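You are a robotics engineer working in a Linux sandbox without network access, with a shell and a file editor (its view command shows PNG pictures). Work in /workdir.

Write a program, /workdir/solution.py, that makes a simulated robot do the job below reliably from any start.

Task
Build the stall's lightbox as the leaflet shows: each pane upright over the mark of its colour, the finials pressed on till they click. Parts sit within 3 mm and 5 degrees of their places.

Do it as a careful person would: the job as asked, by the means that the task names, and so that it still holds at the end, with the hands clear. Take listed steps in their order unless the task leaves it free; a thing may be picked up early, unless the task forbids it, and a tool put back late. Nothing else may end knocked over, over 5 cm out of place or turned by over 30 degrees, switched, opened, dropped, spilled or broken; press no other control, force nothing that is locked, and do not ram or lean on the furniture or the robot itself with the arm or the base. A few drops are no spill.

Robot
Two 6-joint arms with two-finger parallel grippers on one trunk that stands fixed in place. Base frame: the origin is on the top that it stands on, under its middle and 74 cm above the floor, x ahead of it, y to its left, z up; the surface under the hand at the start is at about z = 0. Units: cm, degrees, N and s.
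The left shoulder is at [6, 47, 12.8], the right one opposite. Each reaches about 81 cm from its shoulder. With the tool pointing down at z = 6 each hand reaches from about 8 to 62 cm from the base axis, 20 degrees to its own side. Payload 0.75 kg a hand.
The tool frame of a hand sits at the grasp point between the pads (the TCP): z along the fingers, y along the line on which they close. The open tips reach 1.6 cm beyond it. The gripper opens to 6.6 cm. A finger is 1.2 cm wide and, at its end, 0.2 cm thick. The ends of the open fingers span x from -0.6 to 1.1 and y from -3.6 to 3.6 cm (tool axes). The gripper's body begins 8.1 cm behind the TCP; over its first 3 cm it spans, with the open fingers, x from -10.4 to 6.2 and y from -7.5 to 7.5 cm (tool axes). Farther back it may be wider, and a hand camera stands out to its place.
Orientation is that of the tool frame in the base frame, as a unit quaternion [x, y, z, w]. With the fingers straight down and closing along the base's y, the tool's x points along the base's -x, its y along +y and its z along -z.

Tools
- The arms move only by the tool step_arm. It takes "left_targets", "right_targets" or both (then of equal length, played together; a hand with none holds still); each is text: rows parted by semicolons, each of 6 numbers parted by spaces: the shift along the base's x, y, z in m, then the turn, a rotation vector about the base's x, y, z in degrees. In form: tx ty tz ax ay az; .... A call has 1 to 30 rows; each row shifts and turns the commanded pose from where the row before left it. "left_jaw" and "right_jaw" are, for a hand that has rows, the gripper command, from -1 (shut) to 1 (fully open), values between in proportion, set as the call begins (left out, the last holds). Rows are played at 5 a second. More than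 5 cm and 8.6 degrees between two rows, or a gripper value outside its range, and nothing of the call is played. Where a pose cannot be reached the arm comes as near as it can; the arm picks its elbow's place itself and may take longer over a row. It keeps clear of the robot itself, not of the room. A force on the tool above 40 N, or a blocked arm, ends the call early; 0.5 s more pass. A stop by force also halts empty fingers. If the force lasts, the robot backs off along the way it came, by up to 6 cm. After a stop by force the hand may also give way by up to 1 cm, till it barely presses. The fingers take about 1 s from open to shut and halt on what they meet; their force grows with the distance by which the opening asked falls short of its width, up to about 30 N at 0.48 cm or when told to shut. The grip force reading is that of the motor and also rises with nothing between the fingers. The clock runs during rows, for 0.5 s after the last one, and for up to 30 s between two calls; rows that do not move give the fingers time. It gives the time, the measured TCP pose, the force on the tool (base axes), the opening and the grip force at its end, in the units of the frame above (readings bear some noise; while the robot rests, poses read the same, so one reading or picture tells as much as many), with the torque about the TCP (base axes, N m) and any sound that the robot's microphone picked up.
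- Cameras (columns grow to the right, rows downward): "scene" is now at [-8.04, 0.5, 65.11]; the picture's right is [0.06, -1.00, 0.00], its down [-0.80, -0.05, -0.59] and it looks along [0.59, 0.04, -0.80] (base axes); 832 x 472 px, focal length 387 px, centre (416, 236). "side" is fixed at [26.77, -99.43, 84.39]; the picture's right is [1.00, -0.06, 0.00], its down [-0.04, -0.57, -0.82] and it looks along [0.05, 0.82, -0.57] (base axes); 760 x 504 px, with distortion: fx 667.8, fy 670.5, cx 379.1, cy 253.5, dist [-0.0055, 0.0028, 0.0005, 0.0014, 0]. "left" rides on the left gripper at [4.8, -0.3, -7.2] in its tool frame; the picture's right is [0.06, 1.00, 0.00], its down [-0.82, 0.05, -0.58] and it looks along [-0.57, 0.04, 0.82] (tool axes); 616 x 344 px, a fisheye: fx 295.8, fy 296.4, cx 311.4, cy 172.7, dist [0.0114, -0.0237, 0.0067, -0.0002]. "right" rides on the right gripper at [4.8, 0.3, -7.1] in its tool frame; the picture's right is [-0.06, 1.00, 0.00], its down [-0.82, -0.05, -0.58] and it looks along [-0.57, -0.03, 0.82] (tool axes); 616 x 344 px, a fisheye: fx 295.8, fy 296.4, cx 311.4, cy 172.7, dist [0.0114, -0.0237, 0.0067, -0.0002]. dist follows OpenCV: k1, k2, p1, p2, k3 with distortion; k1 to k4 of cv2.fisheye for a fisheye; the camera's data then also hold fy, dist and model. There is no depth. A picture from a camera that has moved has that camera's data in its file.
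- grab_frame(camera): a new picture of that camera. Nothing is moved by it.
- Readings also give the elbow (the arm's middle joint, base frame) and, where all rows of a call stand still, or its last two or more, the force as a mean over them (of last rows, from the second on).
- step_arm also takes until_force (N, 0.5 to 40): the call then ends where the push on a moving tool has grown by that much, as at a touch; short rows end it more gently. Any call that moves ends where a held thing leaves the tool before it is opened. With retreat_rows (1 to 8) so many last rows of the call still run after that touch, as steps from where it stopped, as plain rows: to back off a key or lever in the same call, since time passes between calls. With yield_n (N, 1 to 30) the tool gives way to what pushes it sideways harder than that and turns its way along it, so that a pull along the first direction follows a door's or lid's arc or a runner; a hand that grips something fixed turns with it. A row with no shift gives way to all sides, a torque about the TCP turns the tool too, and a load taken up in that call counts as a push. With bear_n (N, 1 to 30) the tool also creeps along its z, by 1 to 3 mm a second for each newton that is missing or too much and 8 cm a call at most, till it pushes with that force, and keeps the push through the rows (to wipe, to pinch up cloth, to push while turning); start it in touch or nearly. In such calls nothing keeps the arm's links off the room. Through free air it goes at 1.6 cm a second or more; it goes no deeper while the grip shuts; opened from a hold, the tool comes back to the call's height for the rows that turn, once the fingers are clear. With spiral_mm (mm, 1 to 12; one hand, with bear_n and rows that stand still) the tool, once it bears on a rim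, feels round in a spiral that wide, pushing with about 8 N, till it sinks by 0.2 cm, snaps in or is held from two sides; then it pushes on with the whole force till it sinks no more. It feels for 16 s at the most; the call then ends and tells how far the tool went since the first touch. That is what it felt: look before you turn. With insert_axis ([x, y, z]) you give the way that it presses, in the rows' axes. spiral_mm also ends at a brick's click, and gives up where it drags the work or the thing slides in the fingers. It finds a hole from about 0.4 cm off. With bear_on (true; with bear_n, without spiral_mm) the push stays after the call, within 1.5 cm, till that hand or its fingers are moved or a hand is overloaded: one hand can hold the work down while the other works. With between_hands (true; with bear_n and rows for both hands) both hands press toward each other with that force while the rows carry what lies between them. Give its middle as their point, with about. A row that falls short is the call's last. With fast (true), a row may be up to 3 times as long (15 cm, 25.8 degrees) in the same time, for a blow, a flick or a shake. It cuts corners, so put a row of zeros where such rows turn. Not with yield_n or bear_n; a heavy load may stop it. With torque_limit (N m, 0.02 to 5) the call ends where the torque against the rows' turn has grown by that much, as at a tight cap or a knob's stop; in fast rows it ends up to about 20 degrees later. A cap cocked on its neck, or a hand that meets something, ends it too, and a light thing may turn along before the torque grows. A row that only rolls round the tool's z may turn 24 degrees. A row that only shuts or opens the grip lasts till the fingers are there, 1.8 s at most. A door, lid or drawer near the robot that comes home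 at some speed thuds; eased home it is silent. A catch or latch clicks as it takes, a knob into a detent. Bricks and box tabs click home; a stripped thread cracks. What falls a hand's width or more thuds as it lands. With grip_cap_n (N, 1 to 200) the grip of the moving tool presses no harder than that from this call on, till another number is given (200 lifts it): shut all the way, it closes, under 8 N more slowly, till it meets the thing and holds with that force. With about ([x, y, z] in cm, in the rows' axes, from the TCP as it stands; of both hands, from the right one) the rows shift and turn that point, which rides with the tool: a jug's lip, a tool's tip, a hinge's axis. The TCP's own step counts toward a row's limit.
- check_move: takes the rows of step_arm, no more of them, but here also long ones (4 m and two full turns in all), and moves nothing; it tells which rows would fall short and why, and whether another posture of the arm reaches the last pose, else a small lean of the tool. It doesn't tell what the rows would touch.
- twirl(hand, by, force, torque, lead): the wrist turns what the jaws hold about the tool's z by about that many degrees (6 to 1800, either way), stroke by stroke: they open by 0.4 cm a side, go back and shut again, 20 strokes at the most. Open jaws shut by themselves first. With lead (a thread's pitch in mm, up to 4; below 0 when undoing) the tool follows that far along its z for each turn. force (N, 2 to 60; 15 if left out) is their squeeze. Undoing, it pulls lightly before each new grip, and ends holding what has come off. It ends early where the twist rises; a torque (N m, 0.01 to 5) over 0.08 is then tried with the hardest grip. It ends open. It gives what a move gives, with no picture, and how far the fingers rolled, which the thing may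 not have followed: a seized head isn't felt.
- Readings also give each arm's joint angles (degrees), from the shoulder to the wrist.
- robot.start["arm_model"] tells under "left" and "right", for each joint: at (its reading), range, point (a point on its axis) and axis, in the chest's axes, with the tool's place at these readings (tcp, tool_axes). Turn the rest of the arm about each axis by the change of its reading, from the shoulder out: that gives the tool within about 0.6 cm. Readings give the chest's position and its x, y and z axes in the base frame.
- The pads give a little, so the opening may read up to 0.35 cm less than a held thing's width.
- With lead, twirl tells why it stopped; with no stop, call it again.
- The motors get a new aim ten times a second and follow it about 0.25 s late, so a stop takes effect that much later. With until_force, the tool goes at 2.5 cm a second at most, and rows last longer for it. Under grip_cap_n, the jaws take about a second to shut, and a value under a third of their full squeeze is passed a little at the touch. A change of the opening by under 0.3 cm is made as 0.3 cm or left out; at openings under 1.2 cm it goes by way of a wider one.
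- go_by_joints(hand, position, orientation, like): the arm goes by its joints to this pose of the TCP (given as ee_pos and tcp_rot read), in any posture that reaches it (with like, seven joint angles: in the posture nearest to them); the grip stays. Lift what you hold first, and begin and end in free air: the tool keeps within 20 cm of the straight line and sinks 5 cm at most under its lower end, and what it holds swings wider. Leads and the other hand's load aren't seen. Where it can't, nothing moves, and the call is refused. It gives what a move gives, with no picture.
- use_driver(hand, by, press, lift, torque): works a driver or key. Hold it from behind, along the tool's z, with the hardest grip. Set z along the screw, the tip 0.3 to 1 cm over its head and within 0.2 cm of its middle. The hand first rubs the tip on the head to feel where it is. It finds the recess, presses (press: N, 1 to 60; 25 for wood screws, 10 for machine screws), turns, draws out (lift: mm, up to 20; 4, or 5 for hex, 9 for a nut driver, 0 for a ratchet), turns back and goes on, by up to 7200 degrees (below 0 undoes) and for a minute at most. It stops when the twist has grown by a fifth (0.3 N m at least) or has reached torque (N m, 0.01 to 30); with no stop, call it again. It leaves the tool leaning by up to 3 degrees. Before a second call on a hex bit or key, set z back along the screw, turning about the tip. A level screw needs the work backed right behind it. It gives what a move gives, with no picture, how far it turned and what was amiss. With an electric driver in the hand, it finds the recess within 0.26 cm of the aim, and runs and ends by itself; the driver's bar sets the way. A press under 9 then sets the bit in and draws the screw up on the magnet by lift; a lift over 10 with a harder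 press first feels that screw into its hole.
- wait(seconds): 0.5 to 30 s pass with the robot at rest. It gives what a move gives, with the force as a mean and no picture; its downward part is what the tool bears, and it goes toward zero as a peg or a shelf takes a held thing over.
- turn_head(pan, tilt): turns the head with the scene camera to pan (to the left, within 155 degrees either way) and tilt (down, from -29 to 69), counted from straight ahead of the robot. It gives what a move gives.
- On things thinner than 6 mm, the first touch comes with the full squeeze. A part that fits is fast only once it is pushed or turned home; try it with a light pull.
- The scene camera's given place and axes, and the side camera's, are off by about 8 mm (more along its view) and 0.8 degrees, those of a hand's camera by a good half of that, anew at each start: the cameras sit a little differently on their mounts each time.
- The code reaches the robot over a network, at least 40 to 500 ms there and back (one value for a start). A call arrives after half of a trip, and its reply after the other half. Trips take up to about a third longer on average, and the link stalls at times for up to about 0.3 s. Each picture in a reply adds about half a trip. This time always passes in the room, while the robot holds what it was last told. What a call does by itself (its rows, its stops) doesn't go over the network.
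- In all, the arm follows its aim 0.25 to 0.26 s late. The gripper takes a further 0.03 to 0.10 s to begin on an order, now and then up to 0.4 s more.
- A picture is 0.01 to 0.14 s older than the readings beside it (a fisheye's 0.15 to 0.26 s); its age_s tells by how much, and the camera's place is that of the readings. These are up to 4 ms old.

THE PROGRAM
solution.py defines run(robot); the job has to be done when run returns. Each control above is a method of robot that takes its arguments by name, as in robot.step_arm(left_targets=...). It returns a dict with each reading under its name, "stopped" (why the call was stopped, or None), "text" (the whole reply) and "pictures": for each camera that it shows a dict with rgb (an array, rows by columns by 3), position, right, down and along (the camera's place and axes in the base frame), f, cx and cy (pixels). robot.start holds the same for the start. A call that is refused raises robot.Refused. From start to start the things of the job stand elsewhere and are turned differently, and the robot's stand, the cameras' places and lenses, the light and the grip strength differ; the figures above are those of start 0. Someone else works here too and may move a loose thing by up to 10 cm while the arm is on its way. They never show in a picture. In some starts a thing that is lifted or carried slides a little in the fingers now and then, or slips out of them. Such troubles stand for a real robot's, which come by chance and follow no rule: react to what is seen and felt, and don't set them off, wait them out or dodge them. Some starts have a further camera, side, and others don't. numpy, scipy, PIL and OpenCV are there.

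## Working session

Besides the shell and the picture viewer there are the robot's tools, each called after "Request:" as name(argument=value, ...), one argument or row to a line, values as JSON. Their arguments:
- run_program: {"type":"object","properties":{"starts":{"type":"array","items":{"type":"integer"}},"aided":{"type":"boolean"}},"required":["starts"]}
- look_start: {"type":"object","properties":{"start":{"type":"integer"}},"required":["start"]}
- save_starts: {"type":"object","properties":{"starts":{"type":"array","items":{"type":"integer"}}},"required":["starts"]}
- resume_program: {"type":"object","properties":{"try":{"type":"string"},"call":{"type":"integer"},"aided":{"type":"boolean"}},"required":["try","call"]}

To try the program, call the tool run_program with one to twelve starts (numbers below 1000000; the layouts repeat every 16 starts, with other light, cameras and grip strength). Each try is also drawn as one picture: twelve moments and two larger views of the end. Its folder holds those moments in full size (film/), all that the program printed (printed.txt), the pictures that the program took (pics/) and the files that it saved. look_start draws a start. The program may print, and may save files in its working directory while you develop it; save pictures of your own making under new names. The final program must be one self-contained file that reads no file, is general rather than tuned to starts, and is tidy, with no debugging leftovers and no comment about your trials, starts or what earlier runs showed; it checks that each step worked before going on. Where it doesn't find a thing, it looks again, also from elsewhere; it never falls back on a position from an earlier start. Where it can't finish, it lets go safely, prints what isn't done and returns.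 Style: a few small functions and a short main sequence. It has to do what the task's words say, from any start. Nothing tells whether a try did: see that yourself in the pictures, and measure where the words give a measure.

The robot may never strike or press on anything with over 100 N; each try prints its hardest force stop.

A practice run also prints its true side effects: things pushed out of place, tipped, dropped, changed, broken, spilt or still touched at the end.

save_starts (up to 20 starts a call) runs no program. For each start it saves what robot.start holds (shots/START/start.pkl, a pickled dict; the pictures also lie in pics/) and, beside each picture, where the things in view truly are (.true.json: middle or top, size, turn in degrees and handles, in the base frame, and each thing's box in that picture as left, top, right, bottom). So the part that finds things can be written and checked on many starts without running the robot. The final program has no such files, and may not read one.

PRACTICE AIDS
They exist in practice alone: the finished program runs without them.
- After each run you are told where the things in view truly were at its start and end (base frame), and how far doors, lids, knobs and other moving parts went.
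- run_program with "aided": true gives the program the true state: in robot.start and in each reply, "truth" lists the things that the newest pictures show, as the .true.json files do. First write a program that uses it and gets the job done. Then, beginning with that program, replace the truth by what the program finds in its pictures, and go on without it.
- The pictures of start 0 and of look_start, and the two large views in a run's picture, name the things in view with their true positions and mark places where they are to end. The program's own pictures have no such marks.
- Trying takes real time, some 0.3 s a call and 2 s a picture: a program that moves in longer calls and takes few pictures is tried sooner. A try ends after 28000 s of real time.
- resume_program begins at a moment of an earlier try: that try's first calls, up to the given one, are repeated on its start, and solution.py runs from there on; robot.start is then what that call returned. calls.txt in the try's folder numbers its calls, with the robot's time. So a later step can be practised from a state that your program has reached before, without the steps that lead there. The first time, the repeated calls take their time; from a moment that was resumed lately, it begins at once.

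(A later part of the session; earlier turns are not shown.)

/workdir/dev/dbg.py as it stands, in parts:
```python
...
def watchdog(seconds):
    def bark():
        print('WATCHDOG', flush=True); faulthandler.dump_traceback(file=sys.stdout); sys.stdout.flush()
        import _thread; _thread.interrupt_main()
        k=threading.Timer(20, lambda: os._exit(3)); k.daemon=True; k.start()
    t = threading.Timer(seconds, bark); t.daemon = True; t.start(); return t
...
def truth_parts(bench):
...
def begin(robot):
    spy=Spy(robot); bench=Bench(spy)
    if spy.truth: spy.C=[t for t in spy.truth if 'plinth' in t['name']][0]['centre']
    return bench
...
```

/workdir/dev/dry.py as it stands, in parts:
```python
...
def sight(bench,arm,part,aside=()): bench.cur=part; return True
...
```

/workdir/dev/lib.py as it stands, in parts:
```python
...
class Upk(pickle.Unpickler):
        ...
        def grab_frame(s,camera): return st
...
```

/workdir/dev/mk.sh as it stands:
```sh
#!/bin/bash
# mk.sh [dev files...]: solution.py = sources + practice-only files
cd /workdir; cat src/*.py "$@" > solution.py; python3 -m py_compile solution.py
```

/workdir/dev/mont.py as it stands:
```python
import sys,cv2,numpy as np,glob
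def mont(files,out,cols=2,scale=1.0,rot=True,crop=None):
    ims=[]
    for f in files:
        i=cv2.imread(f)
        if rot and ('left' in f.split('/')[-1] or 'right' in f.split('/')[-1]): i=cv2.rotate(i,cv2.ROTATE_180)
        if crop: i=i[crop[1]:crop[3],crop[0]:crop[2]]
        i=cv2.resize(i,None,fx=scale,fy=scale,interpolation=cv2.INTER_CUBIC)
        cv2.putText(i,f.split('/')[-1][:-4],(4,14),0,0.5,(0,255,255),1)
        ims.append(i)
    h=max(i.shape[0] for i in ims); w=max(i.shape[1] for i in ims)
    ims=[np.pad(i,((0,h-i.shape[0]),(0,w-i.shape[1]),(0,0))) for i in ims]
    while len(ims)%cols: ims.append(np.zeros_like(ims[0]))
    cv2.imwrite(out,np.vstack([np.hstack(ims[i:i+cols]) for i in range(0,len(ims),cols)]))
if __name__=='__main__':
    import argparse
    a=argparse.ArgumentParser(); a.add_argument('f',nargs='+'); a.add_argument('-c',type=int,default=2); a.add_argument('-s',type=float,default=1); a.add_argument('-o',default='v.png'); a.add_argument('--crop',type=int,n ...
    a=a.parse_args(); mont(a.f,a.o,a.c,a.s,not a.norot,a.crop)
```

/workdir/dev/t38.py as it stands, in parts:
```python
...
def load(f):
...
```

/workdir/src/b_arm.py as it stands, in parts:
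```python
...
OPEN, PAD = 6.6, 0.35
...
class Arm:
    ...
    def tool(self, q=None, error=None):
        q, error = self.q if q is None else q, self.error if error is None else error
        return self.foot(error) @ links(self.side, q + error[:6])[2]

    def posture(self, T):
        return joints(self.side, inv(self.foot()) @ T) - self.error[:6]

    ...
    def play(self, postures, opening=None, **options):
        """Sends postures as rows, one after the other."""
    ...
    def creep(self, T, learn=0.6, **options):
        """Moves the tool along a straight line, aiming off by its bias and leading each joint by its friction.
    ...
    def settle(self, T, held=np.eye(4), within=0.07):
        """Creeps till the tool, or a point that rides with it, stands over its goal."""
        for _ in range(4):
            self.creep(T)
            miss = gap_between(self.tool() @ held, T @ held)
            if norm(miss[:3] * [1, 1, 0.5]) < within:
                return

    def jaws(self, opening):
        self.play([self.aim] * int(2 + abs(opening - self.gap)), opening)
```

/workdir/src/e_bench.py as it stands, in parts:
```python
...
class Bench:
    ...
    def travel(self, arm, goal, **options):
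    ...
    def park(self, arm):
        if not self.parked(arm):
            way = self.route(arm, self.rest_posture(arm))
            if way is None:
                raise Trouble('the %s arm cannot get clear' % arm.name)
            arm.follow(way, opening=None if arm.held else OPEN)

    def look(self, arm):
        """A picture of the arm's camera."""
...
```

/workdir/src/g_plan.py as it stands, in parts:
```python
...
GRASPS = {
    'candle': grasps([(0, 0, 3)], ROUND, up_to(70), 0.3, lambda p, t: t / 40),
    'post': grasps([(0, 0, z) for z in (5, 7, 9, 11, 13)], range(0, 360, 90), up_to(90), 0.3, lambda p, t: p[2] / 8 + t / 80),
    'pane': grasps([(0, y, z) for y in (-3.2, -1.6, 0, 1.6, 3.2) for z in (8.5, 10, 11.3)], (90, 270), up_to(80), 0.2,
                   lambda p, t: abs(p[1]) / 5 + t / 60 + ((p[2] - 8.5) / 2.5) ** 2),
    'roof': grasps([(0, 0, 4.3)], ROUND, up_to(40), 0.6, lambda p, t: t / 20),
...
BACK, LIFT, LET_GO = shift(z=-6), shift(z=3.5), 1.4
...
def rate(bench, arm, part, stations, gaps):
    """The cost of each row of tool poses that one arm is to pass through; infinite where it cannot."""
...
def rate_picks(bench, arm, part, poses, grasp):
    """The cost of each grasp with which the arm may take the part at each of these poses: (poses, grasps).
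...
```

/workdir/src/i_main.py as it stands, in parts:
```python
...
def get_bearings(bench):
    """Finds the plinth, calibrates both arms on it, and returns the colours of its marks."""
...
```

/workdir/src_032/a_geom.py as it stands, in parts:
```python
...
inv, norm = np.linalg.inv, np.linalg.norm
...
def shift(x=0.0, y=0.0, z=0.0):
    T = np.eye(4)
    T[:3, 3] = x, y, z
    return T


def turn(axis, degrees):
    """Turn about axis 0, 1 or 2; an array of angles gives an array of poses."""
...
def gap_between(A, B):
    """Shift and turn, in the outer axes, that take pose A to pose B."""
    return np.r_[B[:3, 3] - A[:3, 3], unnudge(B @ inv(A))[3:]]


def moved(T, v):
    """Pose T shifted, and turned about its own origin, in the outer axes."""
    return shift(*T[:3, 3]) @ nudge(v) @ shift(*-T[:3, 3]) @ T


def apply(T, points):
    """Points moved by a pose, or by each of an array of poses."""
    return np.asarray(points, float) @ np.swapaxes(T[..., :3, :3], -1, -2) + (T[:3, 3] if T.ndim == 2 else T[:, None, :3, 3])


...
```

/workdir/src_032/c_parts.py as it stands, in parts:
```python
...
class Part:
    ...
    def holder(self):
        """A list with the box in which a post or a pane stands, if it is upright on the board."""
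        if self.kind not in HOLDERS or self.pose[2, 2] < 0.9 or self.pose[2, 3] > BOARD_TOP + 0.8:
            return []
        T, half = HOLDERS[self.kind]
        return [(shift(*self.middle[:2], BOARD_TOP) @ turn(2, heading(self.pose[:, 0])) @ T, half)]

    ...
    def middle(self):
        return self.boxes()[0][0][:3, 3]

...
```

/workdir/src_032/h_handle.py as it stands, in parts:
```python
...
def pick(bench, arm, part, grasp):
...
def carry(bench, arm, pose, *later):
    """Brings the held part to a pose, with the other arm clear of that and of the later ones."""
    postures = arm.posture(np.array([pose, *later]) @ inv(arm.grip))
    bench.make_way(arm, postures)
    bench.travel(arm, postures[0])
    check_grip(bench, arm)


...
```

View /workdir/v.png

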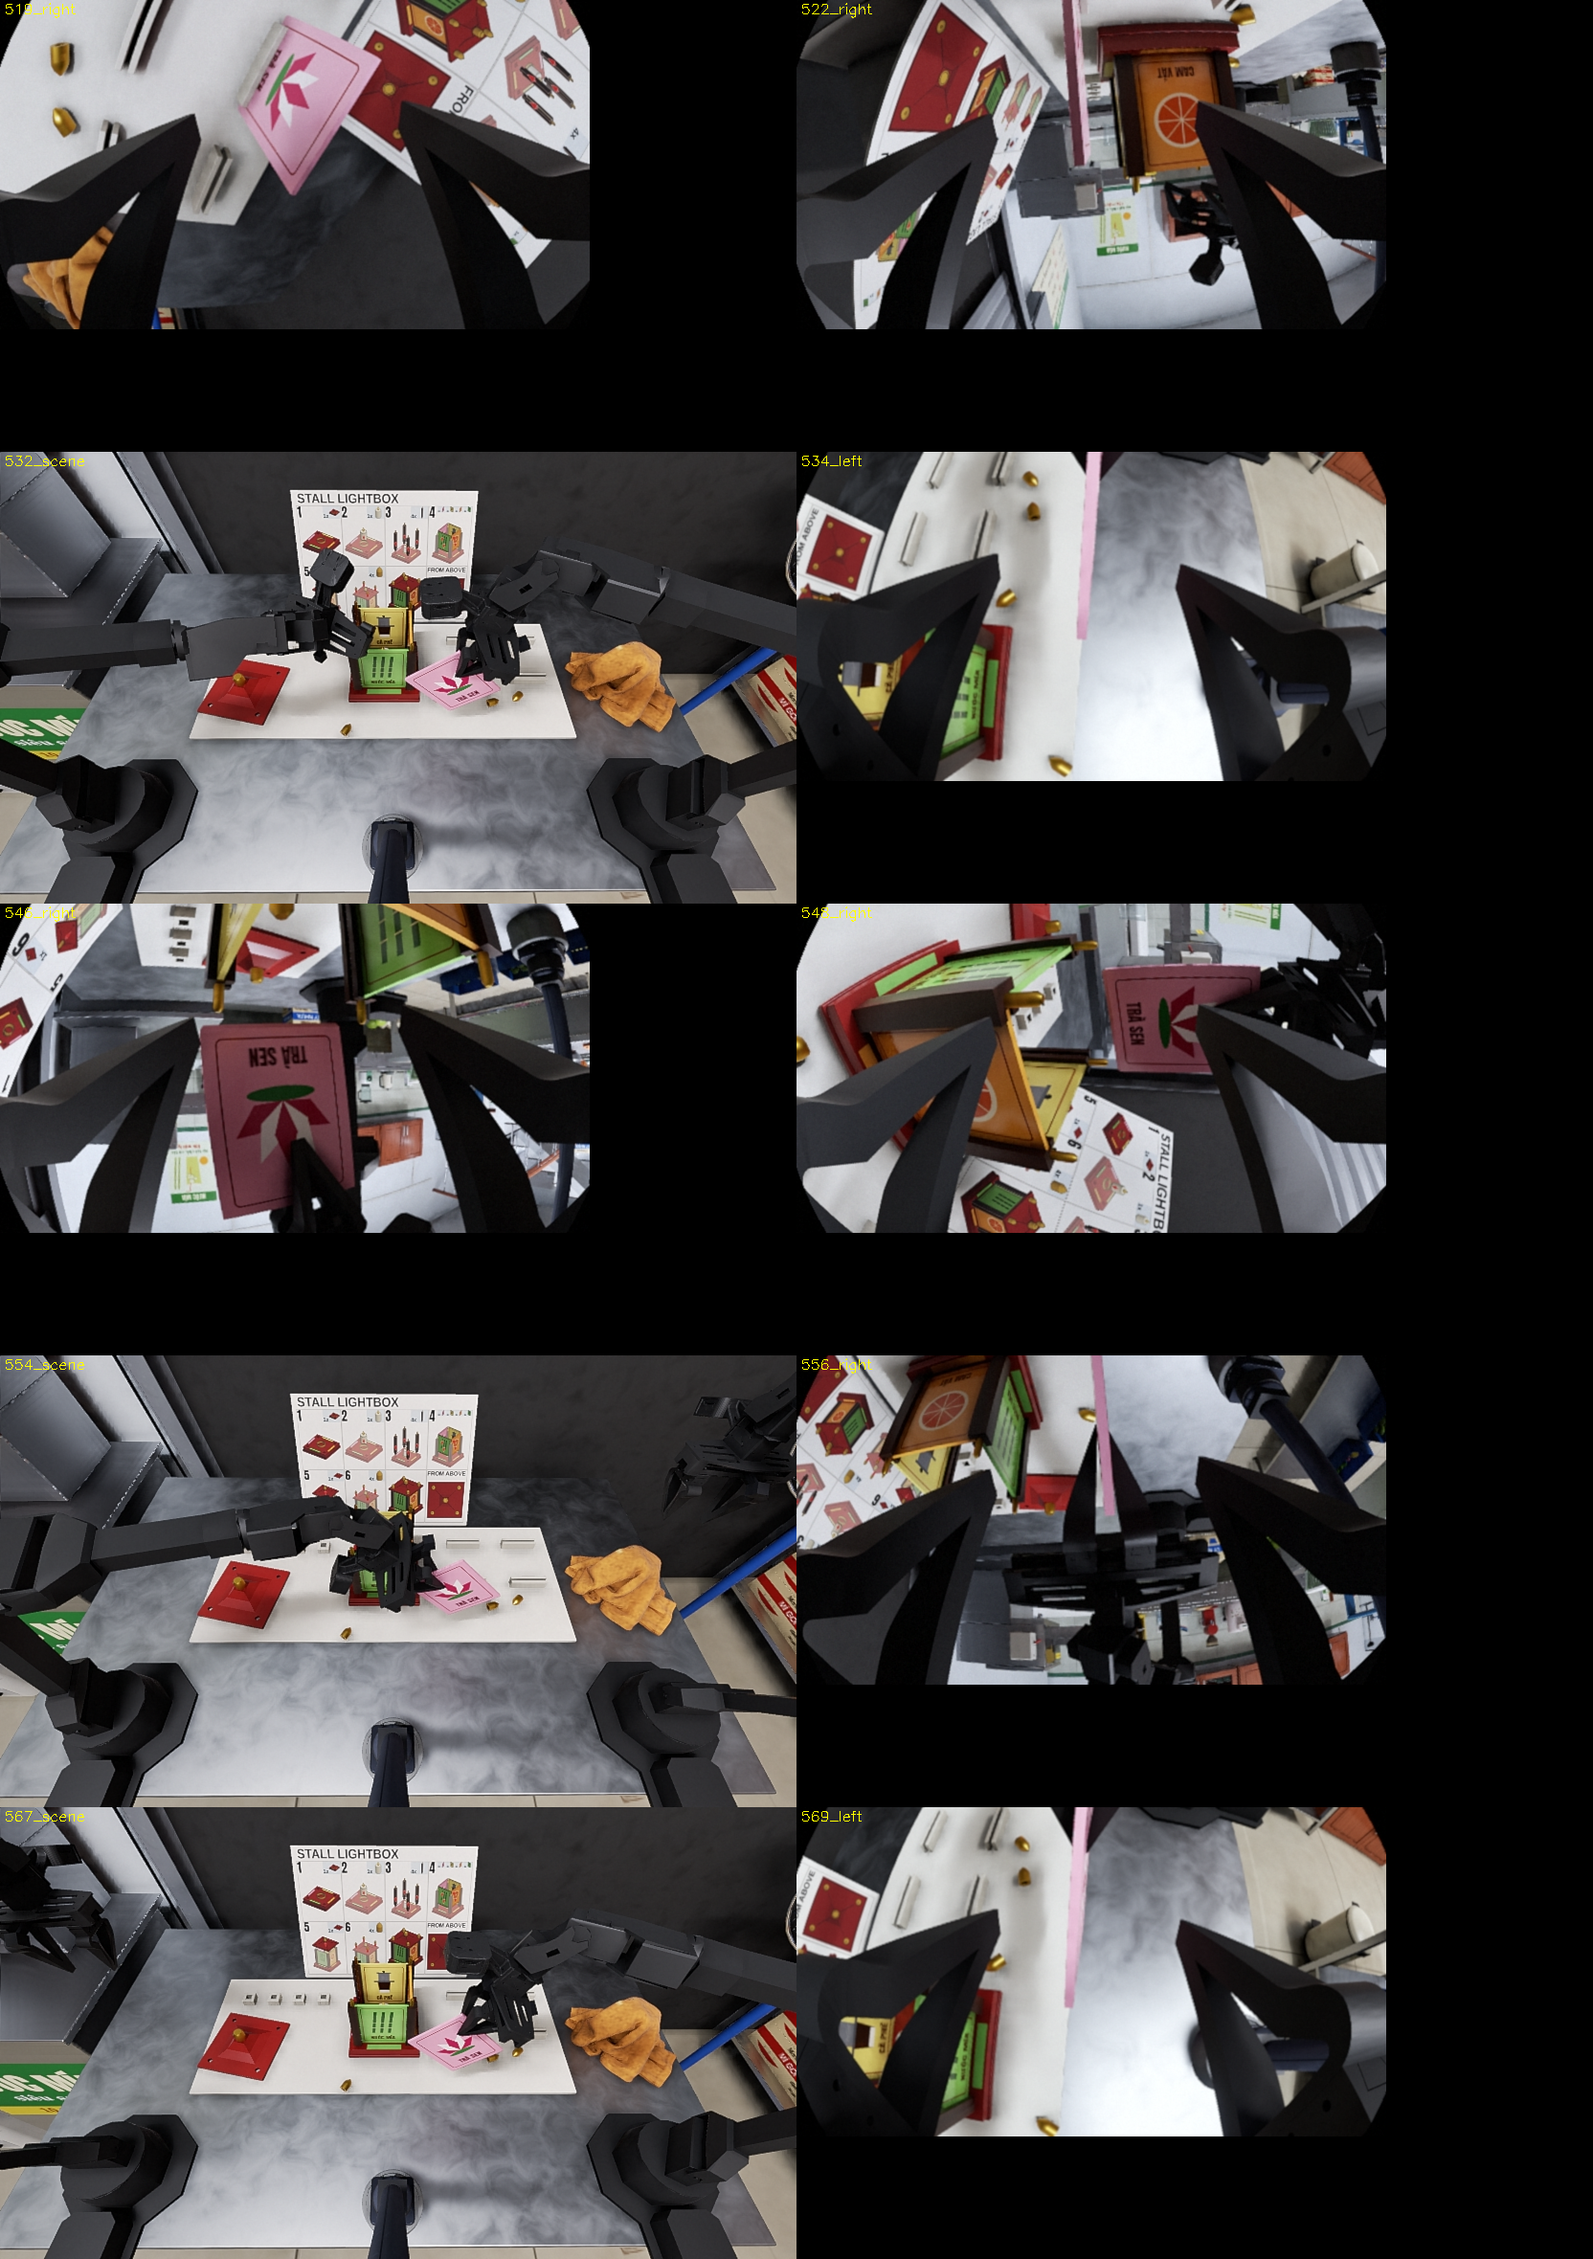

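```bash
cd /workdir; mkdir -p src_035; cp src/*.py src_035/; cp solution.py sol_035.py; python3 - <<'E'
import json,glob
for f in glob.glob('shots/0/pics/*scene*.true.json'):
    for t in json.load(open(f))['things']:
        print({k:v for k,v in t.items() if k!='box'})
E
cat dev/draw.py; cat dev/dry.py; P=runs/035_start101/pics; ls $P | grep png | tr '\n' ' ' | tail -c 2500
```

```text
{'name': 'green lightbox pane', 'centre': [46.5, -30.5, 7.1], 'size': [10.0, 0.4, 12.5], 'yaw': -90.0, 'tilt': 2, 'foot_top_z': [0.8, 13.3]}
{'name': 'orange lightbox pane', 'centre': [35.0, -30.5, 7.1], 'size': [10.0, 0.4, 12.5], 'yaw': -90.0, 'tilt': 2, 'foot_top_z': [0.8, 13.3]}
{'name': 'yellow lightbox pane', 'centre': [35.0, -17.0, 7.1], 'size': [10.0, 0.4, 12.5], 'yaw': -90.0, 'tilt': 2, 'foot_top_z': [0.8, 13.3]}
{'name': 'pink lightbox pane', 'centre': [46.5, -17.0, 7.1], 'size': [10.0, 0.4, 12.5], 'yaw': -90.0, 'tilt': 2, 'foot_top_z': [0.8, 13.3]}
{'name': 'grooved post', 'centre': [45.3, 35.0, 9.0], 'size': [1.8, 1.8, 16.1], 'yaw': -180.0, 'tilt': 0, 'foot_top_z': [0.9, 17.0]}
{'name': 'grooved post', 'centre': [45.3, 29.0, 9.0], 'size': [1.8, 1.8, 16.1], 'yaw': 90.0, 'tilt': 0, 'foot_top_z': [0.9, 17.0]}
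{'name': 'grooved post', 'centre': [45.3, 23.0, 9.0], 'size': [1.8, 1.8, 16.1], 'yaw': -180.0, 'tilt': 0, 'foot_top_z': [0.9, 17.0]}
{'name': 'grooved post', 'centre': [45.3, 17.0, 9.0], 'size': [1.8, 1.8, 16.1], 'yaw': 90.0, 'tilt': 0, 'foot_top_z': [0.9, 17.0]}
{'name': 'battery candle', 'centre': [24.9, -13.4, 4.2], 'size': [3.8, 3.8, 6.7], 'yaw': -102.0, 'tilt': 0, 'foot_top_z': [0.8, 7.5]}
{'name': 'lightbox roof', 'centre': [32.4, 33.0, 3.5], 'size': [15.0, 15.0, 5.4], 'yaw': 78.0, 'tilt': 0, 'foot_top_z': [0.8, 6.2]}
{'name': 'brass finial', 'centre': [30.4, -8.9, 1.6], 'size': [1.7, 1.7, 2.6], 'yaw': 132.0, 'tilt': 89, 'foot_top_z': [0.8, 2.5]}
{'name': 'brass finial', 'centre': [22.4, 9.6, 1.6], 'size': [1.7, 1.7, 2.6], 'yaw': 58.0, 'tilt': 89, 'foot_top_z': [0.8, 2.5]}
{'name': 'brass finial', 'centre': [28.8, -21.8, 1.6], 'size': [1.7, 1.7, 2.6], 'yaw': 16.0, 'tilt': 89, 'foot_top_z': [0.8, 2.5]}
{'name': 'brass finial', 'centre': [30.0, -27.1, 1.6], 'size': [1.7, 1.7, 2.6], 'yaw': -136.0, 'tilt': 89, 'foot_top_z': [0.8, 2.5]}
{'name': 'lightbox plinth', 'centre': [36.8, 2.0, 2.8], 'size': [15.6, 15.6, 3.9], 'yaw': -90.0, 'tilt': 0, 'foot_top_z': [0.8, 4.7]}
{'name': 'lightbox board', 'centre': [36.8, 2.0, 1.5], 'size': [80.0, 32.0, 3.0], 'yaw': -90.0, 'tilt': 0, 'foot_top_z': [0.0, 3.0]}
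def draw(view,things,others=(),s=2,reach=2,label=''):
    im=cv2.resize(np.uint8(np.clip(view.rgb[:,:,::-1]*0.9,0,1)**0.8*255),None,fx=s,fy=s,interpolation=cv2.INTER_CUBIC)
    al=list(things)+list(others)
    v0=view
    for t in things:
        view=v0.of(t)
        for pts,dirs,paint in outline(view,t,al):
            for u in view.pixels(apply(t.pose,pts)): cv2.circle(im,tuple(np.int32(((u+0.5)*s-0.5)*16)),14,(255,0,255),-1,cv2.LINE_AA,4)
        pts,tg,n,_=trace(view,t,al,reach)
        if len(pts):
            u=view.pixels(apply(t.pose,pts)); ok=abs(((tg-u)*n).sum(1))<1.3
            for v in u[ok]: cv2.circle(im,tuple(np.int32(((v+0.5)*s-0.5)*16)),16,(255,255,0),-1,cv2.LINE_AA,4)
    if view.bend is not None and view.pose[2,1]>0: im=cv2.rotate(im,cv2.ROTATE_180)
    cv2.putText(im,label,(4,14),0,0.5,(0,255,255),1)
    return im
# kinematic dry run: arms go exactly where told, vision is stubbed
exec(open('/workdir/dev/lib.py').read())
import traceback
ROWS=[0]; B=[None]
def play(self,postures,opening=None,**o):
    postures=np.array(postures)
    if (slack(postures)<-3).any(): raise Trouble('out of reach')
    ROWS[0]+=len(postures)+2.5+1.5
    self.q=self.aim=np.array(postures[-1],float)
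    if self.held: self.held.pose=self.tool()@self.grip
    if opening is not None: self.gap=opening if opening>0 else WIDTH[B[0].cur.kind]-0.1
Arm.play=play
FRICTION=FRICTION*0
def sight(bench,arm,part,aside=()): bench.cur=part; return True
def splay(*a): return 0
def gripping(a): return True
def grooved(*a): return np.array([1,1,-1,-1])
Bench.align=lambda s,v: None
Bench.look=lambda s,a: copy.copy(a.open_view)
_adj=adjust
def adjust(*a,**k): pass
def measure(self):
    self.move_on(self.pairs[self.station]); return True
Watch.measure=measure
def bear_down(arm):
    arm.clicks+=1; return True
def take_stock(b): pass
_choose=choose; out=[]
def choose(b,places):
    p=_choose(b,places); T=(np.eye(4) if p.goal is None else p.goal)@p.grasp
    out.append('%s%s%s %.1f/%d%s'%(str(p.part)[:3],'>' if p.giver else '_' if p.place is None else ' ',p.arm.name[0].upper(),p.cost,angle(T[:3,2],-Z),'e%d'%p.early if p.early else '')); return p
_recover=recover
def recover(b,trouble):
    out.append('!!'+str(sys.exc_info()[1])+' @'+'/'.join(f.name for f in traceback.extract_tb(sys.exc_info()[2])[1:])); _recover(b,trouble)
def dry(s):
    b,C=ideal(s); B[0]=b; ROWS[0]=0; out.clear(); t0=time.time(); st=b.robot.start
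    b.fixtures=[(part.pose @ HOLDERS[part.kind][0], HOLDERS[part.kind][1]) for part in b.parts if part.kind in HOLDERS]
    for a in b.arms:
        a.q=a.aim=b.rest_posture(a); a.gap=OPEN
        a.open_view=View(st['pictures'][a.name],a.tool()@a.mount(),np.ones(6),a); a.open_view.cover_fingers(a.mount(),OPEN)
    try:
        for g in leaflet(('yellow','pink','green','orange')): fill(b,g)
    except (Trouble,IndexError) as t: out.append('GAVE UP')
    _print(s,'y%d'%C[1],' | '.join(out),'cpu %.0fs robot %.0fs'%(time.time()-t0,ROWS[0]/5),flush=True)
    return b
_print=print
if __name__=='__main__':
    print=lambda *a,**k: None
    for s in map(int,sys.argv[1:]): dry(s)
png 063_left.png 066_left.png 069_right.png 073_left.png 077_left.png 090_right.png 092_right.png 093_left.png 098_right.png 102_right.png 103_left.png 109_right.png 112_right.png 113_left.png 118_right.png 121_right.png 122_left.png 124_left.png 128_left.png 142_right.png 144_right.png 145_left.png 151_right.png 154_right.png 155_left.png 156_right.png 158_right.png 159_left.png 164_right.png 167_right.png 168_left.png 169_right.png 171_right.png 172_left.png 176_right.png 179_right.png 180_left.png 181_right.png 184_right.png 185_left.png 190_scene.png 193_right.png 205_scene.png 207_left.png 220_right.png 222_right.png 223_left.png 229_right.png 232_right.png 233_left.png 234_right.png 237_right.png 238_left.png 244_right.png 247_right.png 248_left.png 254_right.png 257_right.png 258_left.png 259_right.png 263_right.png 264_left.png 270_right.png 272_right.png 273_left.png 275_left.png 278_left.png 287_right.png 290_right.png 291_left.png 296_right.png 298_right.png 299_left.png 303_right.png 305_right.png 306_left.png 313_right.png 315_right.png 316_left.png 318_left.png 321_left.png 335_right.png 338_right.png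 339_left.png 344_right.png 346_right.png 347_left.png 354_right.png 356_right.png 357_left.png 364_right.png 366_right.png 367_left.png 369_left.png 371_left.png 383_right.png 385_right.png 386_left.png 389_right.png 391_right.png 392_left.png 396_right.png 398_right.png 399_left.png 405_right.png 407_right.png 408_left.png 411_right.png 413_right.png 423_left.png 425_left.png 431_left.png 433_left.png 438_left.png 440_left.png 448_left.png 450_left.png 458_left.png 460_left.png 462_right.png 465_right.png 479_right.png 482_left.png 486_left.png 489_left.png 500_right.png 502_right.png 507_right.png 509_right.png 515_right.png 517_right.png 526_right.png 528_right.png 535_right.png 537_right.png 539_right.png 541_right.png 551_left.png 553_left.png 557_left.png 559_left.png 564_left.png 566_left.png 574_left.png 576_left.png 584_left.png 586_left.png 589_right.png 591_right.png 593_right.png 595_right.png 597_right.png 599_right.png 601_right.png 603_right.png 606_right.png 608_right.png 610_right.png 612_right.png 614_right.png 616_right.png 618_right.png 620_right.png 622_right.png 624_right.png 626_right.png 628_right.png 630_right.png 633_right.png 635_right.png 637_right.png 639_right.png 641_right.png 643_right.png 645_right.png 647_right.png 649_right.png 651_right.png 653_right.png 655_right.png 657_right.png 660_right.png 662_right.png 
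```

```bash
cd /workdir; cat > dev/flat1.py <<'E'

def flat_truth(bench,colour):
    bench.robot.grab_frame(camera='scene')
    t=[t for t in bench.robot.truth if t['name'].startswith(colour+' lightbox')]
    if not t: return None,None
    t=t[0]; c=np.array(t['centre'])-[bench.robot.C[0],bench.robot.C[1],0]
    return shift(*c)@turn(2,t['yaw']+90)@turn(1,90)@shift(z=-6.25),'%s yaw %d tilt %d %s'%(c,t['yaw'],t['tilt'],t.get('foot_top_z'))
def drop_flat(bench,arm,part,x,y,z=0):
    g,c=GRASPS['pane']; c=rate_picks(bench,arm,part,[part.pose],g)[0]+c+np.abs(g[:,2,3]-11)
    pick(bench,arm,part,g[c.argmin()])
    poses=np.array([shift(x,y,z+0.6)@turn(2,a)@shift(-6)@turn(1,l) for a in range(0,360,15) for l in (40,50)])
    at=poses@inv(arm.grip); cost=rate(bench,arm,part,[at,at@BACK,LIFT@at],(OPEN,OPEN,OPEN))
    goal=poses[cost.argmin()]; print('drop cost',cost.min())
    carry(bench,arm,LIFT@goal,goal); arm.creep(goal@inv(arm.grip)); arm.held=None; arm.jaws(OPEN); arm.creep(arm.tool()@BACK,learn=0)
    part.pose=shift(x,y,z+0.2)@turn(1,90)@shift(z=-6.25); bench.park(arm)
    part.pose,s=flat_truth(bench,part.colour); print('lies',s)
def corner_grasps(h):
    out=[]
    for sy,sz,flip,up in itertools.product((1,-1),(1,-1),(0,180),(1,-1)):
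        d=np.array([0,-sy,-sz])/2**.5; p=np.array([0.2*up,5*sy,6.25+6.25*sz])+h*d
        T=shift(*p); T[:3,:3]=np.column_stack([d,np.cross(up*X,d),up*X]); out.append(T@turn(2,flip)@shift(-PAD,0,-1.6))
    return np.array(out)
def trial(bench,arm,part,h,cap,press):
    g=corner_grasps(h); cost=rate_picks(bench,arm,part,[shift(z=0.25)@part.pose],g)[0]; G=g[cost.argmin()]
    print('TRIAL h',h,'cap',cap,'press',press,'cost',cost.min(),'t',bench.robot.t)
    bench.travel(arm,arm.posture(part.pose@G@BACK),opening=OPEN)
    print(' sight',sight(bench,arm,part))
    level=part.middle[2]-0.2
    P=part.pose; n=P[:3,0]*np.sign(P[2,0]); P=moved(P,np.r_[0,0,0,np.degrees(np.cross(n,Z))]); P=shift(z=(0.2 if level<0.5 else 1.0)-apply(P,6.25*Z)[2])@P
    at=P@G; arm.creep(at@shift(z=-3),opening=OPEN); arm.settle(at@shift(z=-0.9)); arm.creep(at@shift(z=press),learn=0)
    print(' down',gap_between(at,arm.tool()),arm.force); bench.look(arm)
    arm.play([arm.aim]*10,0,grip_cap_n=cap); print(' shut gap',arm.gap,bench.robot.last[arm.name+'_gripper_force'],flat_truth(bench,part.colour)[1]); bench.look(arm)
    start=arm.tool()
    try:
        for z in (1.5,5,10,16):
            arm.creep(shift(z=z)@start,learn=0.3); print(' lift',z,'gap',arm.gap,flat_truth(bench,part.colour)[1])
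            if arm.gap<0.5: break
        else:
            bench.look(arm)
            for z in (10,5,1.5,0.2): arm.creep(shift(z=z)@start@shift(0,0,0),learn=0)
            print(' back gap',arm.gap,flat_truth(bench,part.colour)[1])
    except Trouble as t: print(' ',t)
    arm.play([arm.aim]*7,OPEN,grip_cap_n=200); arm.creep(shift(z=8)@start,learn=0)
    T,s=flat_truth(bench,part.colour); print(' after',s); part.pose=T if T is not None else part.pose
def run(robot):
    watchdog(1500); bench=DBG['bench']=begin(robot); get_bearings(bench)
    bench.parts=truth_parts(bench); bench.fixtures=[b for p in bench.parts for b in p.holder()]
    arm=bench.arms[1]; part=[p for p in bench.parts if p.colour=='orange'][0]
    drop_flat(bench,arm,part,-27,-22)
    for h,cap,press in ((1.7,200,0.3),(1.7,8,0.3),(0.8,15,0.3),(2.2,200,0.1)):
        try: trial(bench,arm,part,h,cap,press)
        except Trouble as t: print('trouble',t)
E
dev/mk.sh dev/draw.py dev/dbg.py dev/flat1.py
```

```text
(no output)
```

Request:
run_program(
  starts=[0,5],
  aided=true,
)

```text
start 0: the program ran to its end; ended at 206 s after 99 calls; force stops 0; side effects: none; picture: runs/036_start0/film.png
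truly, at the start (base frame, cm): green lightbox pane middle [46.5, -30.5, 7.1], turned -90.0 degrees; orange lightbox pane middle [35.0, -30.5, 7.1], turned -90.0 degrees; yellow lightbox pane middle [35.0, -17.0, 7.1], turned -90.0 degrees; pink lightbox pane middle [46.5, -17.0, 7.1], turned -90.0 degrees; grooved post middle [45.3, 35.0, 9.0], turned -180.0 degrees; grooved post middle [45.3, 29.0, 9.0], turned 90.0 degrees; grooved post middle [45.3, 23.0, 9.0], turned -180.0 degrees; grooved post middle [45.3, 17.0, 9.0], turned 90.0 degrees; battery candle middle [24.9, -13.4, 4.2], turned -102.0 degrees; lightbox roof middle [32.4, 33.0, 3.5], turned 78.0 degrees; brass finial middle [30.4, -8.9, 1.6], turned 132.0 degrees; brass finial middle [22.4, 9.6, 1.6], turned 58.0 degrees; brass finial middle [28.8, -21.8, 1.6], turned 16.0 degrees; brass finial middle [30.0, -27.1, 1.6], turned -136.0 degrees; lightbox plinth middle [36.8, 2.0, 2.8], turned -90.0 degrees; lightbox board middle [36.8, 2.0, 1.5], turned -90.0 degrees
truly, at the end (base frame, cm): green lightbox pane middle [46.5, -30.5, 7.1], turned -90.0 degrees; orange lightbox pane middle [3.1, -12.2, 0.2], turned -100.0 degrees; yellow lightbox pane middle [35.0, -17.0, 7.1], turned -90.0 degrees; pink lightbox pane middle [46.5, -17.0, 7.1], turned -90.0 degrees; grooved post middle [45.3, 35.0, 9.0], turned -180.0 degrees; grooved post middle [45.3, 29.0, 9.0], turned 90.0 degrees; grooved post middle [45.3, 23.0, 9.0], turned -180.0 degrees; grooved post middle [45.3, 17.0, 9.0], turned 90.0 degrees; battery candle middle [24.9, -13.4, 4.2], turned -102.0 degrees; lightbox roof middle [32.4, 33.0, 3.5], turned 78.0 degrees; brass finial middle [30.4, -8.9, 1.6], turned 132.0 degrees; brass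 finial middle [22.4, 9.6, 1.6], turned 58.0 degrees; brass finial middle [28.8, -21.8, 1.6], turned 16.0 degrees; brass finial middle [30.0, -27.1, 1.6], turned -136.0 degrees; lightbox plinth middle [36.8, 2.0, 2.8], turned -90.0 degrees; lightbox board middle [36.8, 2.0, 1.5], turned -90.0 degrees
 [1] #26 seize orange pane true [ -1.8 -32.5   7.1] yaw -90 tilt 2 | est-true [ 0.36 -0.03 -0.04] yaw -0.3 tilt 1.4 fit 0.90/179 moved [ 0.39 -0.12 -0.02 -0.14 -1.41  1.11]
drop cost 0.2800067217829376
lies [-28.5 -21.7   0.2] yaw -104 tilt 90 [0.0, 0.4]
TRIAL h 1.7 cap 200 press 0.3 cost 0.29094212208459114 t 90.0
 [2] #40 trial orange pane true [-28.5 -21.7   0.2] yaw -104 tilt 90 | est-true [ 0.17  0.04 -0.26] yaw 0.7 tilt 89.6 fit 0.82/111 moved [ 0.08  0.31 -0.26  0.01 -0.37 -0.99]
 sight True
 down [-0.04 -0.05 -0.14  0.02  0.26 -0.1 ] [-2.  -3.5 15.8]
 shut gap 0.0 23.2 [-29.8 -19.7   0.2] yaw -103 tilt 90 [0.0, 0.4]
 lift 1.5 gap 0.0 [-29.8 -19.7   0.2] yaw -103 tilt 90 [0.0, 0.4]
 after [-29.8 -19.7   0.2] yaw -103 tilt 90 [0.0, 0.4]
TRIAL h 1.7 cap 8 press 0.3 cost 0.26888731624542783 t 118.8
 [3] #55 trial orange pane true [-29.8 -19.7   0.2] yaw -103 tilt 90 | est-true [ 0.2   0.04 -0.28] yaw 41.5 tilt 89.7 fit 0.79/115 moved [-0.    0.28 -0.28  0.35 -0.39 -0.78]
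 sight True
 down [-0.04  0.06 -0.15  0.08  0.02 -0.16] [-0.8 -0.2  5.6]
 shut gap 1.44 3.9 [-30.8 -18.2   0.2] yaw -103 tilt 90 [0.0, 0.4]
   #64 t=139 stopped in row 3 (right hand): the held thing left the tool; the commanded pose is now the measured one []
  the right arm was stopped: stopped in row 3 (right hand): the held thing left the tool; the commanded pose is now the measured one
 after [-31.2 -17.7   0.2] yaw -102 tilt 90 [0.0, 0.4]
TRIAL h 0.8 cap 15 press 0.3 cost 0.26207806497747527 t 145.0
 [4] #69 trial orange pane true [-31.2 -17.7   0.2] yaw -102 tilt 90 | est-true [ 0.24  0.11 -0.27] yaw 15.7 tilt 89.5 fit 0.86/124 moved [ 0.    0.33 -0.29  0.17 -0.57 -0.79]
 sight True
 down [-0.    0.02 -0.14 -0.03  0.2  -0.39] [ 0.3 -2.2 10.3]
 shut gap 0.0 16.2 [-31.9 -16.4   0.2] yaw -101 tilt 90 [0.0, 0.4]
 lift 1.5 gap 0.0 [-31.9 -16.4   0.2] yaw -101 tilt 90 [0.0, 0.4]
 after [-31.9 -16.4   0.2] yaw -101 tilt 90 [0.0, 0.4]
TRIAL h 2.2 cap 200 press 0.1 cost 0.2631017894919162 t 175.8
 [5] #86 trial orange pane true [-31.9 -16.4   0.2] yaw -101 tilt 90 | est-true [ 0.03  0.01 -0.  ] yaw 170.3 tilt 90.1 fit 1.00/76 moved [-0.1  -0.02 -0.    0.02  0.09  0.45]
 sight True
 down [ 0.   -0.06 -0.03  0.04 -0.13 -0.25] [0.2 1.2 1.8]
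 shut gap 0.0 20.4 [-33.7 -14.2   0.2] yaw -100 tilt 90 [0.0, 0.4]
 lift 1.5 gap 0.0 [-33.7 -14.2   0.2] yaw -100 tilt 90 [0.0, 0.4]
 after [-33.7 -14.2   0.2] yaw -100 tilt 90 [0.0, 0.4]

start 5: the program ran to its end; ended at 159 s after 100 calls; force stops 0; side effects: none; picture: runs/036_start5/film.png
truly, at the start (base frame, cm): green lightbox pane middle [46.5, -25.5, 7.1], turned -90.0 degrees; orange lightbox pane middle [35.0, -25.5, 7.1], turned -90.0 degrees; yellow lightbox pane middle [35.0, -12.0, 7.1], turned -90.0 degrees; pink lightbox pane middle [46.5, -12.0, 7.1], turned -90.0 degrees; grooved post middle [45.3, 40.0, 9.0], turned -180.0 degrees; grooved post middle [45.3, 34.0, 9.0], turned 90.0 degrees; grooved post middle [45.3, 28.0, 9.0], turned -180.0 degrees; grooved post middle [45.3, 22.0, 9.0], turned 90.0 degrees; battery candle middle [23.7, 1.0, 4.2], turned -124.0 degrees; lightbox roof middle [31.7, 33.0, 3.5], turned 32.0 degrees; brass finial middle [31.2, -6.7, 1.6], turned -105.0 degrees; brass finial middle [18.1, 0.6, 0.8], turned -13.0 degrees; brass finial middle [30.3, -23.8, 1.6], turned -52.0 degrees; brass finial middle [25.3, -20.6, 1.6], turned -149.0 degrees; lightbox plinth middle [36.8, 7.0, 2.8], turned -90.0 degrees; lightbox board middle [36.8, 7.0, 1.5], turned -90.0 degrees
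truly, at the end (base frame, cm): green lightbox pane middle [46.5, -25.5, 7.1], turned -90.0 degrees; orange lightbox pane middle [2.4, -11.9, 0.2], turned -141.0 degrees; yellow lightbox pane middle [35.0, -12.0, 7.1], turned -90.0 degrees; pink lightbox pane middle [46.5, -12.0, 7.1], turned -90.0 degrees; grooved post middle [45.3, 40.0, 9.0], turned -180.0 degrees; grooved post middle [45.3, 34.0, 9.0], turned 90.0 degrees; grooved post middle [45.3, 28.0, 9.0], turned -180.0 degrees; grooved post middle [45.3, 22.0, 9.0], turned 90.0 degrees; battery candle middle [23.7, 1.0, 4.2], turned -124.0 degrees; lightbox roof middle [31.7, 33.0, 3.5], turned 32.0 degrees; brass finial middle [31.2, -6.7, 1.6], turned -105.0 degrees; brass finial middle [18.1, 0.6, 0.8], turned -13.0 degrees; brass finial middle [30.3, -23.8, 1.6], turned -52.0 degrees; brass finial middle [25.3, -20.6, 1.6], turned -149.0 degrees; lightbox plinth middle [36.8, 7.0, 2.8], turned -90.0 degrees; lightbox board middle [36.8, 7.0, 1.5], turned -90.0 degrees
 [1] #26 seize orange pane true [ -1.8 -32.5   7.1] yaw -90 tilt 2 | est-true [ 0.45 -0.06 -0.06] yaw 0.2 tilt 0.6 fit 0.94/146 moved [ 0.15 -0.16 -0.03 -0.14 -0.58 -0.  ]
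drop cost 0.2471999723023603
lies [-27.9 -21.5   0.2] yaw -136 tilt 90 [0.0, 0.4]
TRIAL h 1.7 cap 200 press 0.3 cost 0.26175508896867405 t 72.3
 [2] #40 trial orange pane true [-27.9 -21.5   0.2] yaw -136 tilt 90 | est-true [-0.33  0.22 -0.15] yaw 14.4 tilt 89.5 fit 0.84/100 moved [ 0.03  0.11 -0.18  0.25 -0.95 -0.6 ]
 sight True
 down [-0.02  0.1  -0.08  0.32 -0.07 -0.06] [ 0.4 -2.6 12.8]
 shut gap 0.0 25.5 [-28.3 -19.    0.2] yaw -135 tilt 90 [0.0, 0.4]
 lift 1.5 gap 0.0 [-28.3 -19.    0.2] yaw -135 tilt 90 [0.0, 0.4]
 after [-28.3 -19.    0.2] yaw -135 tilt 90 [0.0, 0.4]
TRIAL h 1.7 cap 8 press 0.3 cost 0.2606360355572735 t 95.2
 [3] #57 trial orange pane true [-28.3 -19.    0.2] yaw -135 tilt 90 | est-true [0.02 0.26 0.  ] yaw 40.0 tilt 90.0 fit 1.00/74 moved [ 0.01  0.09  0.    0.04 -0.05 -0.43]
 sight True
 down [-0.01  0.07 -0.14  0.24 -0.11  0.06] [ 0.5 -1.2  6.9]
 shut gap 0.0 3.2 [-30.7 -18.8   0.2] yaw -136 tilt 90 [0.0, 0.4]
 lift 1.5 gap 0.0 [-30.7 -18.8   0.2] yaw -136 tilt 90 [0.0, 0.4]
 after [-30.7 -18.8   0.2] yaw -136 tilt 90 [0.0, 0.4]
TRIAL h 0.8 cap 15 press 0.3 cost 0.27099486322236177 t 118.6
 [4] #71 trial orange pane true [-30.7 -18.8   0.2] yaw -136 tilt 90 | est-true [-0.15  0.1   0.02] yaw 86.2 tilt 90.0 fit 1.00/52 moved [ 0.02  0.1   0.    0.04 -0.   -0.38]
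 sight True
 down [-0.03 -0.05 -0.14  0.21 -0.07 -0.01] [ 0.3 -0.6  8.5]
 shut gap 0.0 22.4 [-32.3 -18.7   0.2] yaw -137 tilt 90 [0.0, 0.4]
 lift 1.5 gap 0.0 [-32.3 -18.7   0.2] yaw -137 tilt 90 [0.0, 0.4]
 after [-32.3 -18.7   0.2] yaw -137 tilt 90 [0.0, 0.4]
TRIAL h 2.2 cap 200 press 0.1 cost 0.33213871678221607 t 139.8
 [5] #86 trial orange pane true [-32.3 -18.7   0.2] yaw -137 tilt 90 | est-true [-0.18  0.06  0.01] yaw 141.0 tilt 90.1 fit 1.00/71 moved [-0.03  0.05 -0.    0.04  0.04 -0.24]
 sight True
 down [ 0.01  0.08 -0.04  0.16 -0.09 -0.08] [-0.6  0.5  0.1]
 shut gap 0.0 23.8 [-34.2 -18.9   0.2] yaw -140 tilt 90 [0.0, 0.4]
 lift 1.5 gap 0.0 [-34.4 -18.9   0.2] yaw -141 tilt 90 [0.0, 0.4]
 after [-34.4 -18.9   0.2] yaw -141 tilt 90 [0.0, 0.4]
```

```bash
cd /workdir; P=runs/035_start101/pics; python3 dev/mont.py $P/462_right.png $P/465_right.png $P/479_right.png $P/482_left.png $P/486_left.png runs/035_start101/film/08_748s.png -c 2 --norot; python3 - <<'E'
import glob,json
for s in (101,96,106):
    d='/workdir/runs/035_start%d'%s
    calls=[l.split() for l in open(d+'/calls.txt')]
    pics=[f for f in sorted(glob.glob(d+'/pics/*.png'),key=lambda f:int(f.split('/')[-1].split('_')[0])) if '/000_' not in f]
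    grabs=[c for c in calls if c[3]=='grab_frame']
    m={c[0]:f for c,f in zip(grabs[::-1],pics[::-1])}
    lo,hi={101:(412,445),96:(513,537),106:(0,0)}[s]
    for a,c in zip(calls,calls[1:]):
        if lo<=int(c[0])<=hi: print(s,c[0],c[1],'%.1f'%(float(c[1])-float(a[1])),m.get(c[0],'')[-14:],json.load(open(m[c[0]][:-4]+'.json'))['position'] if c[0] in m else '')
E
```

```text
101 412 795.6 4.7  
101 413 795.7 0.1 s/460_left.png [15.13, 4.19, 21.18]
101 414 808.2 12.5  
101 415 808.2 0.0 /462_right.png [36.15, -15.76, 24.29]
101 416 815.0 6.8  
101 417 816.4 1.4  
101 418 816.5 0.1 /465_right.png [46.43, -28.83, 12.65]
101 419 818.6 2.1  
101 420 820.0 1.4  
101 421 821.1 1.1  
101 422 822.4 1.3  
101 423 824.1 1.7  
101 424 826.1 2.0  
101 425 828.6 2.5  
101 426 829.6 1.0  
101 427 830.8 1.2  
101 428 832.2 1.4  
101 429 834.8 2.6  
101 430 839.4 4.6  
101 431 839.5 0.1 /479_right.png [39.75, -22.82, 31.26]
101 432 846.5 7.0  
101 433 848.4 1.9  
101 434 848.5 0.1 s/482_left.png [38.12, -1.97, 32.09]
101 435 859.0 10.5  
101 436 859.9 0.9  
101 437 863.0 3.1  
101 438 863.1 0.1 s/486_left.png [20.47, -8.76, 26.68]
101 439 869.8 6.7  
101 440 871.2 1.4  
101 441 871.3 0.1 s/489_left.png [34.82, -0.38, 16.21]
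101 442 873.0 1.7  
101 443 874.5 1.5  
101 444 875.9 1.4  
101 445 877.1 1.2  
96 513 1044.9 9.7  
96 514 1046.0 1.1  
96 515 1046.1 0.1 /567_scene.png [-8.18, -0.01, 64.91]
96 516 1052.2 6.1  
96 517 1052.3 0.1 s/569_left.png [20.07, -1.51, 33.74]
96 518 1054.6 2.3  
96 519 1056.0 1.4  
96 520 1057.2 1.2  
96 521 1058.4 1.2  
96 522 1059.3 0.9  
96 523 1060.3 1.0  
96 524 1062.1 1.8  
96 525 1063.1 1.0  
96 526 1064.5 1.4  
96 527 1067.1 2.6  
96 528 1071.4 4.3  
96 529 1072.4 1.0  
96 530 1073.8 1.4  
96 531 1075.2 1.4  
96 532 1078.0 2.8  
96 533 1081.0 3.0  
96 534 1081.1 0.1 /586_right.png [8.62, -12.59, 34.76]
96 535 1086.0 4.9  
96 536 1089.0 3.0  
96 537 1089.1 0.1 s/589_left.png [10.31, 11.11, 30.02]
```

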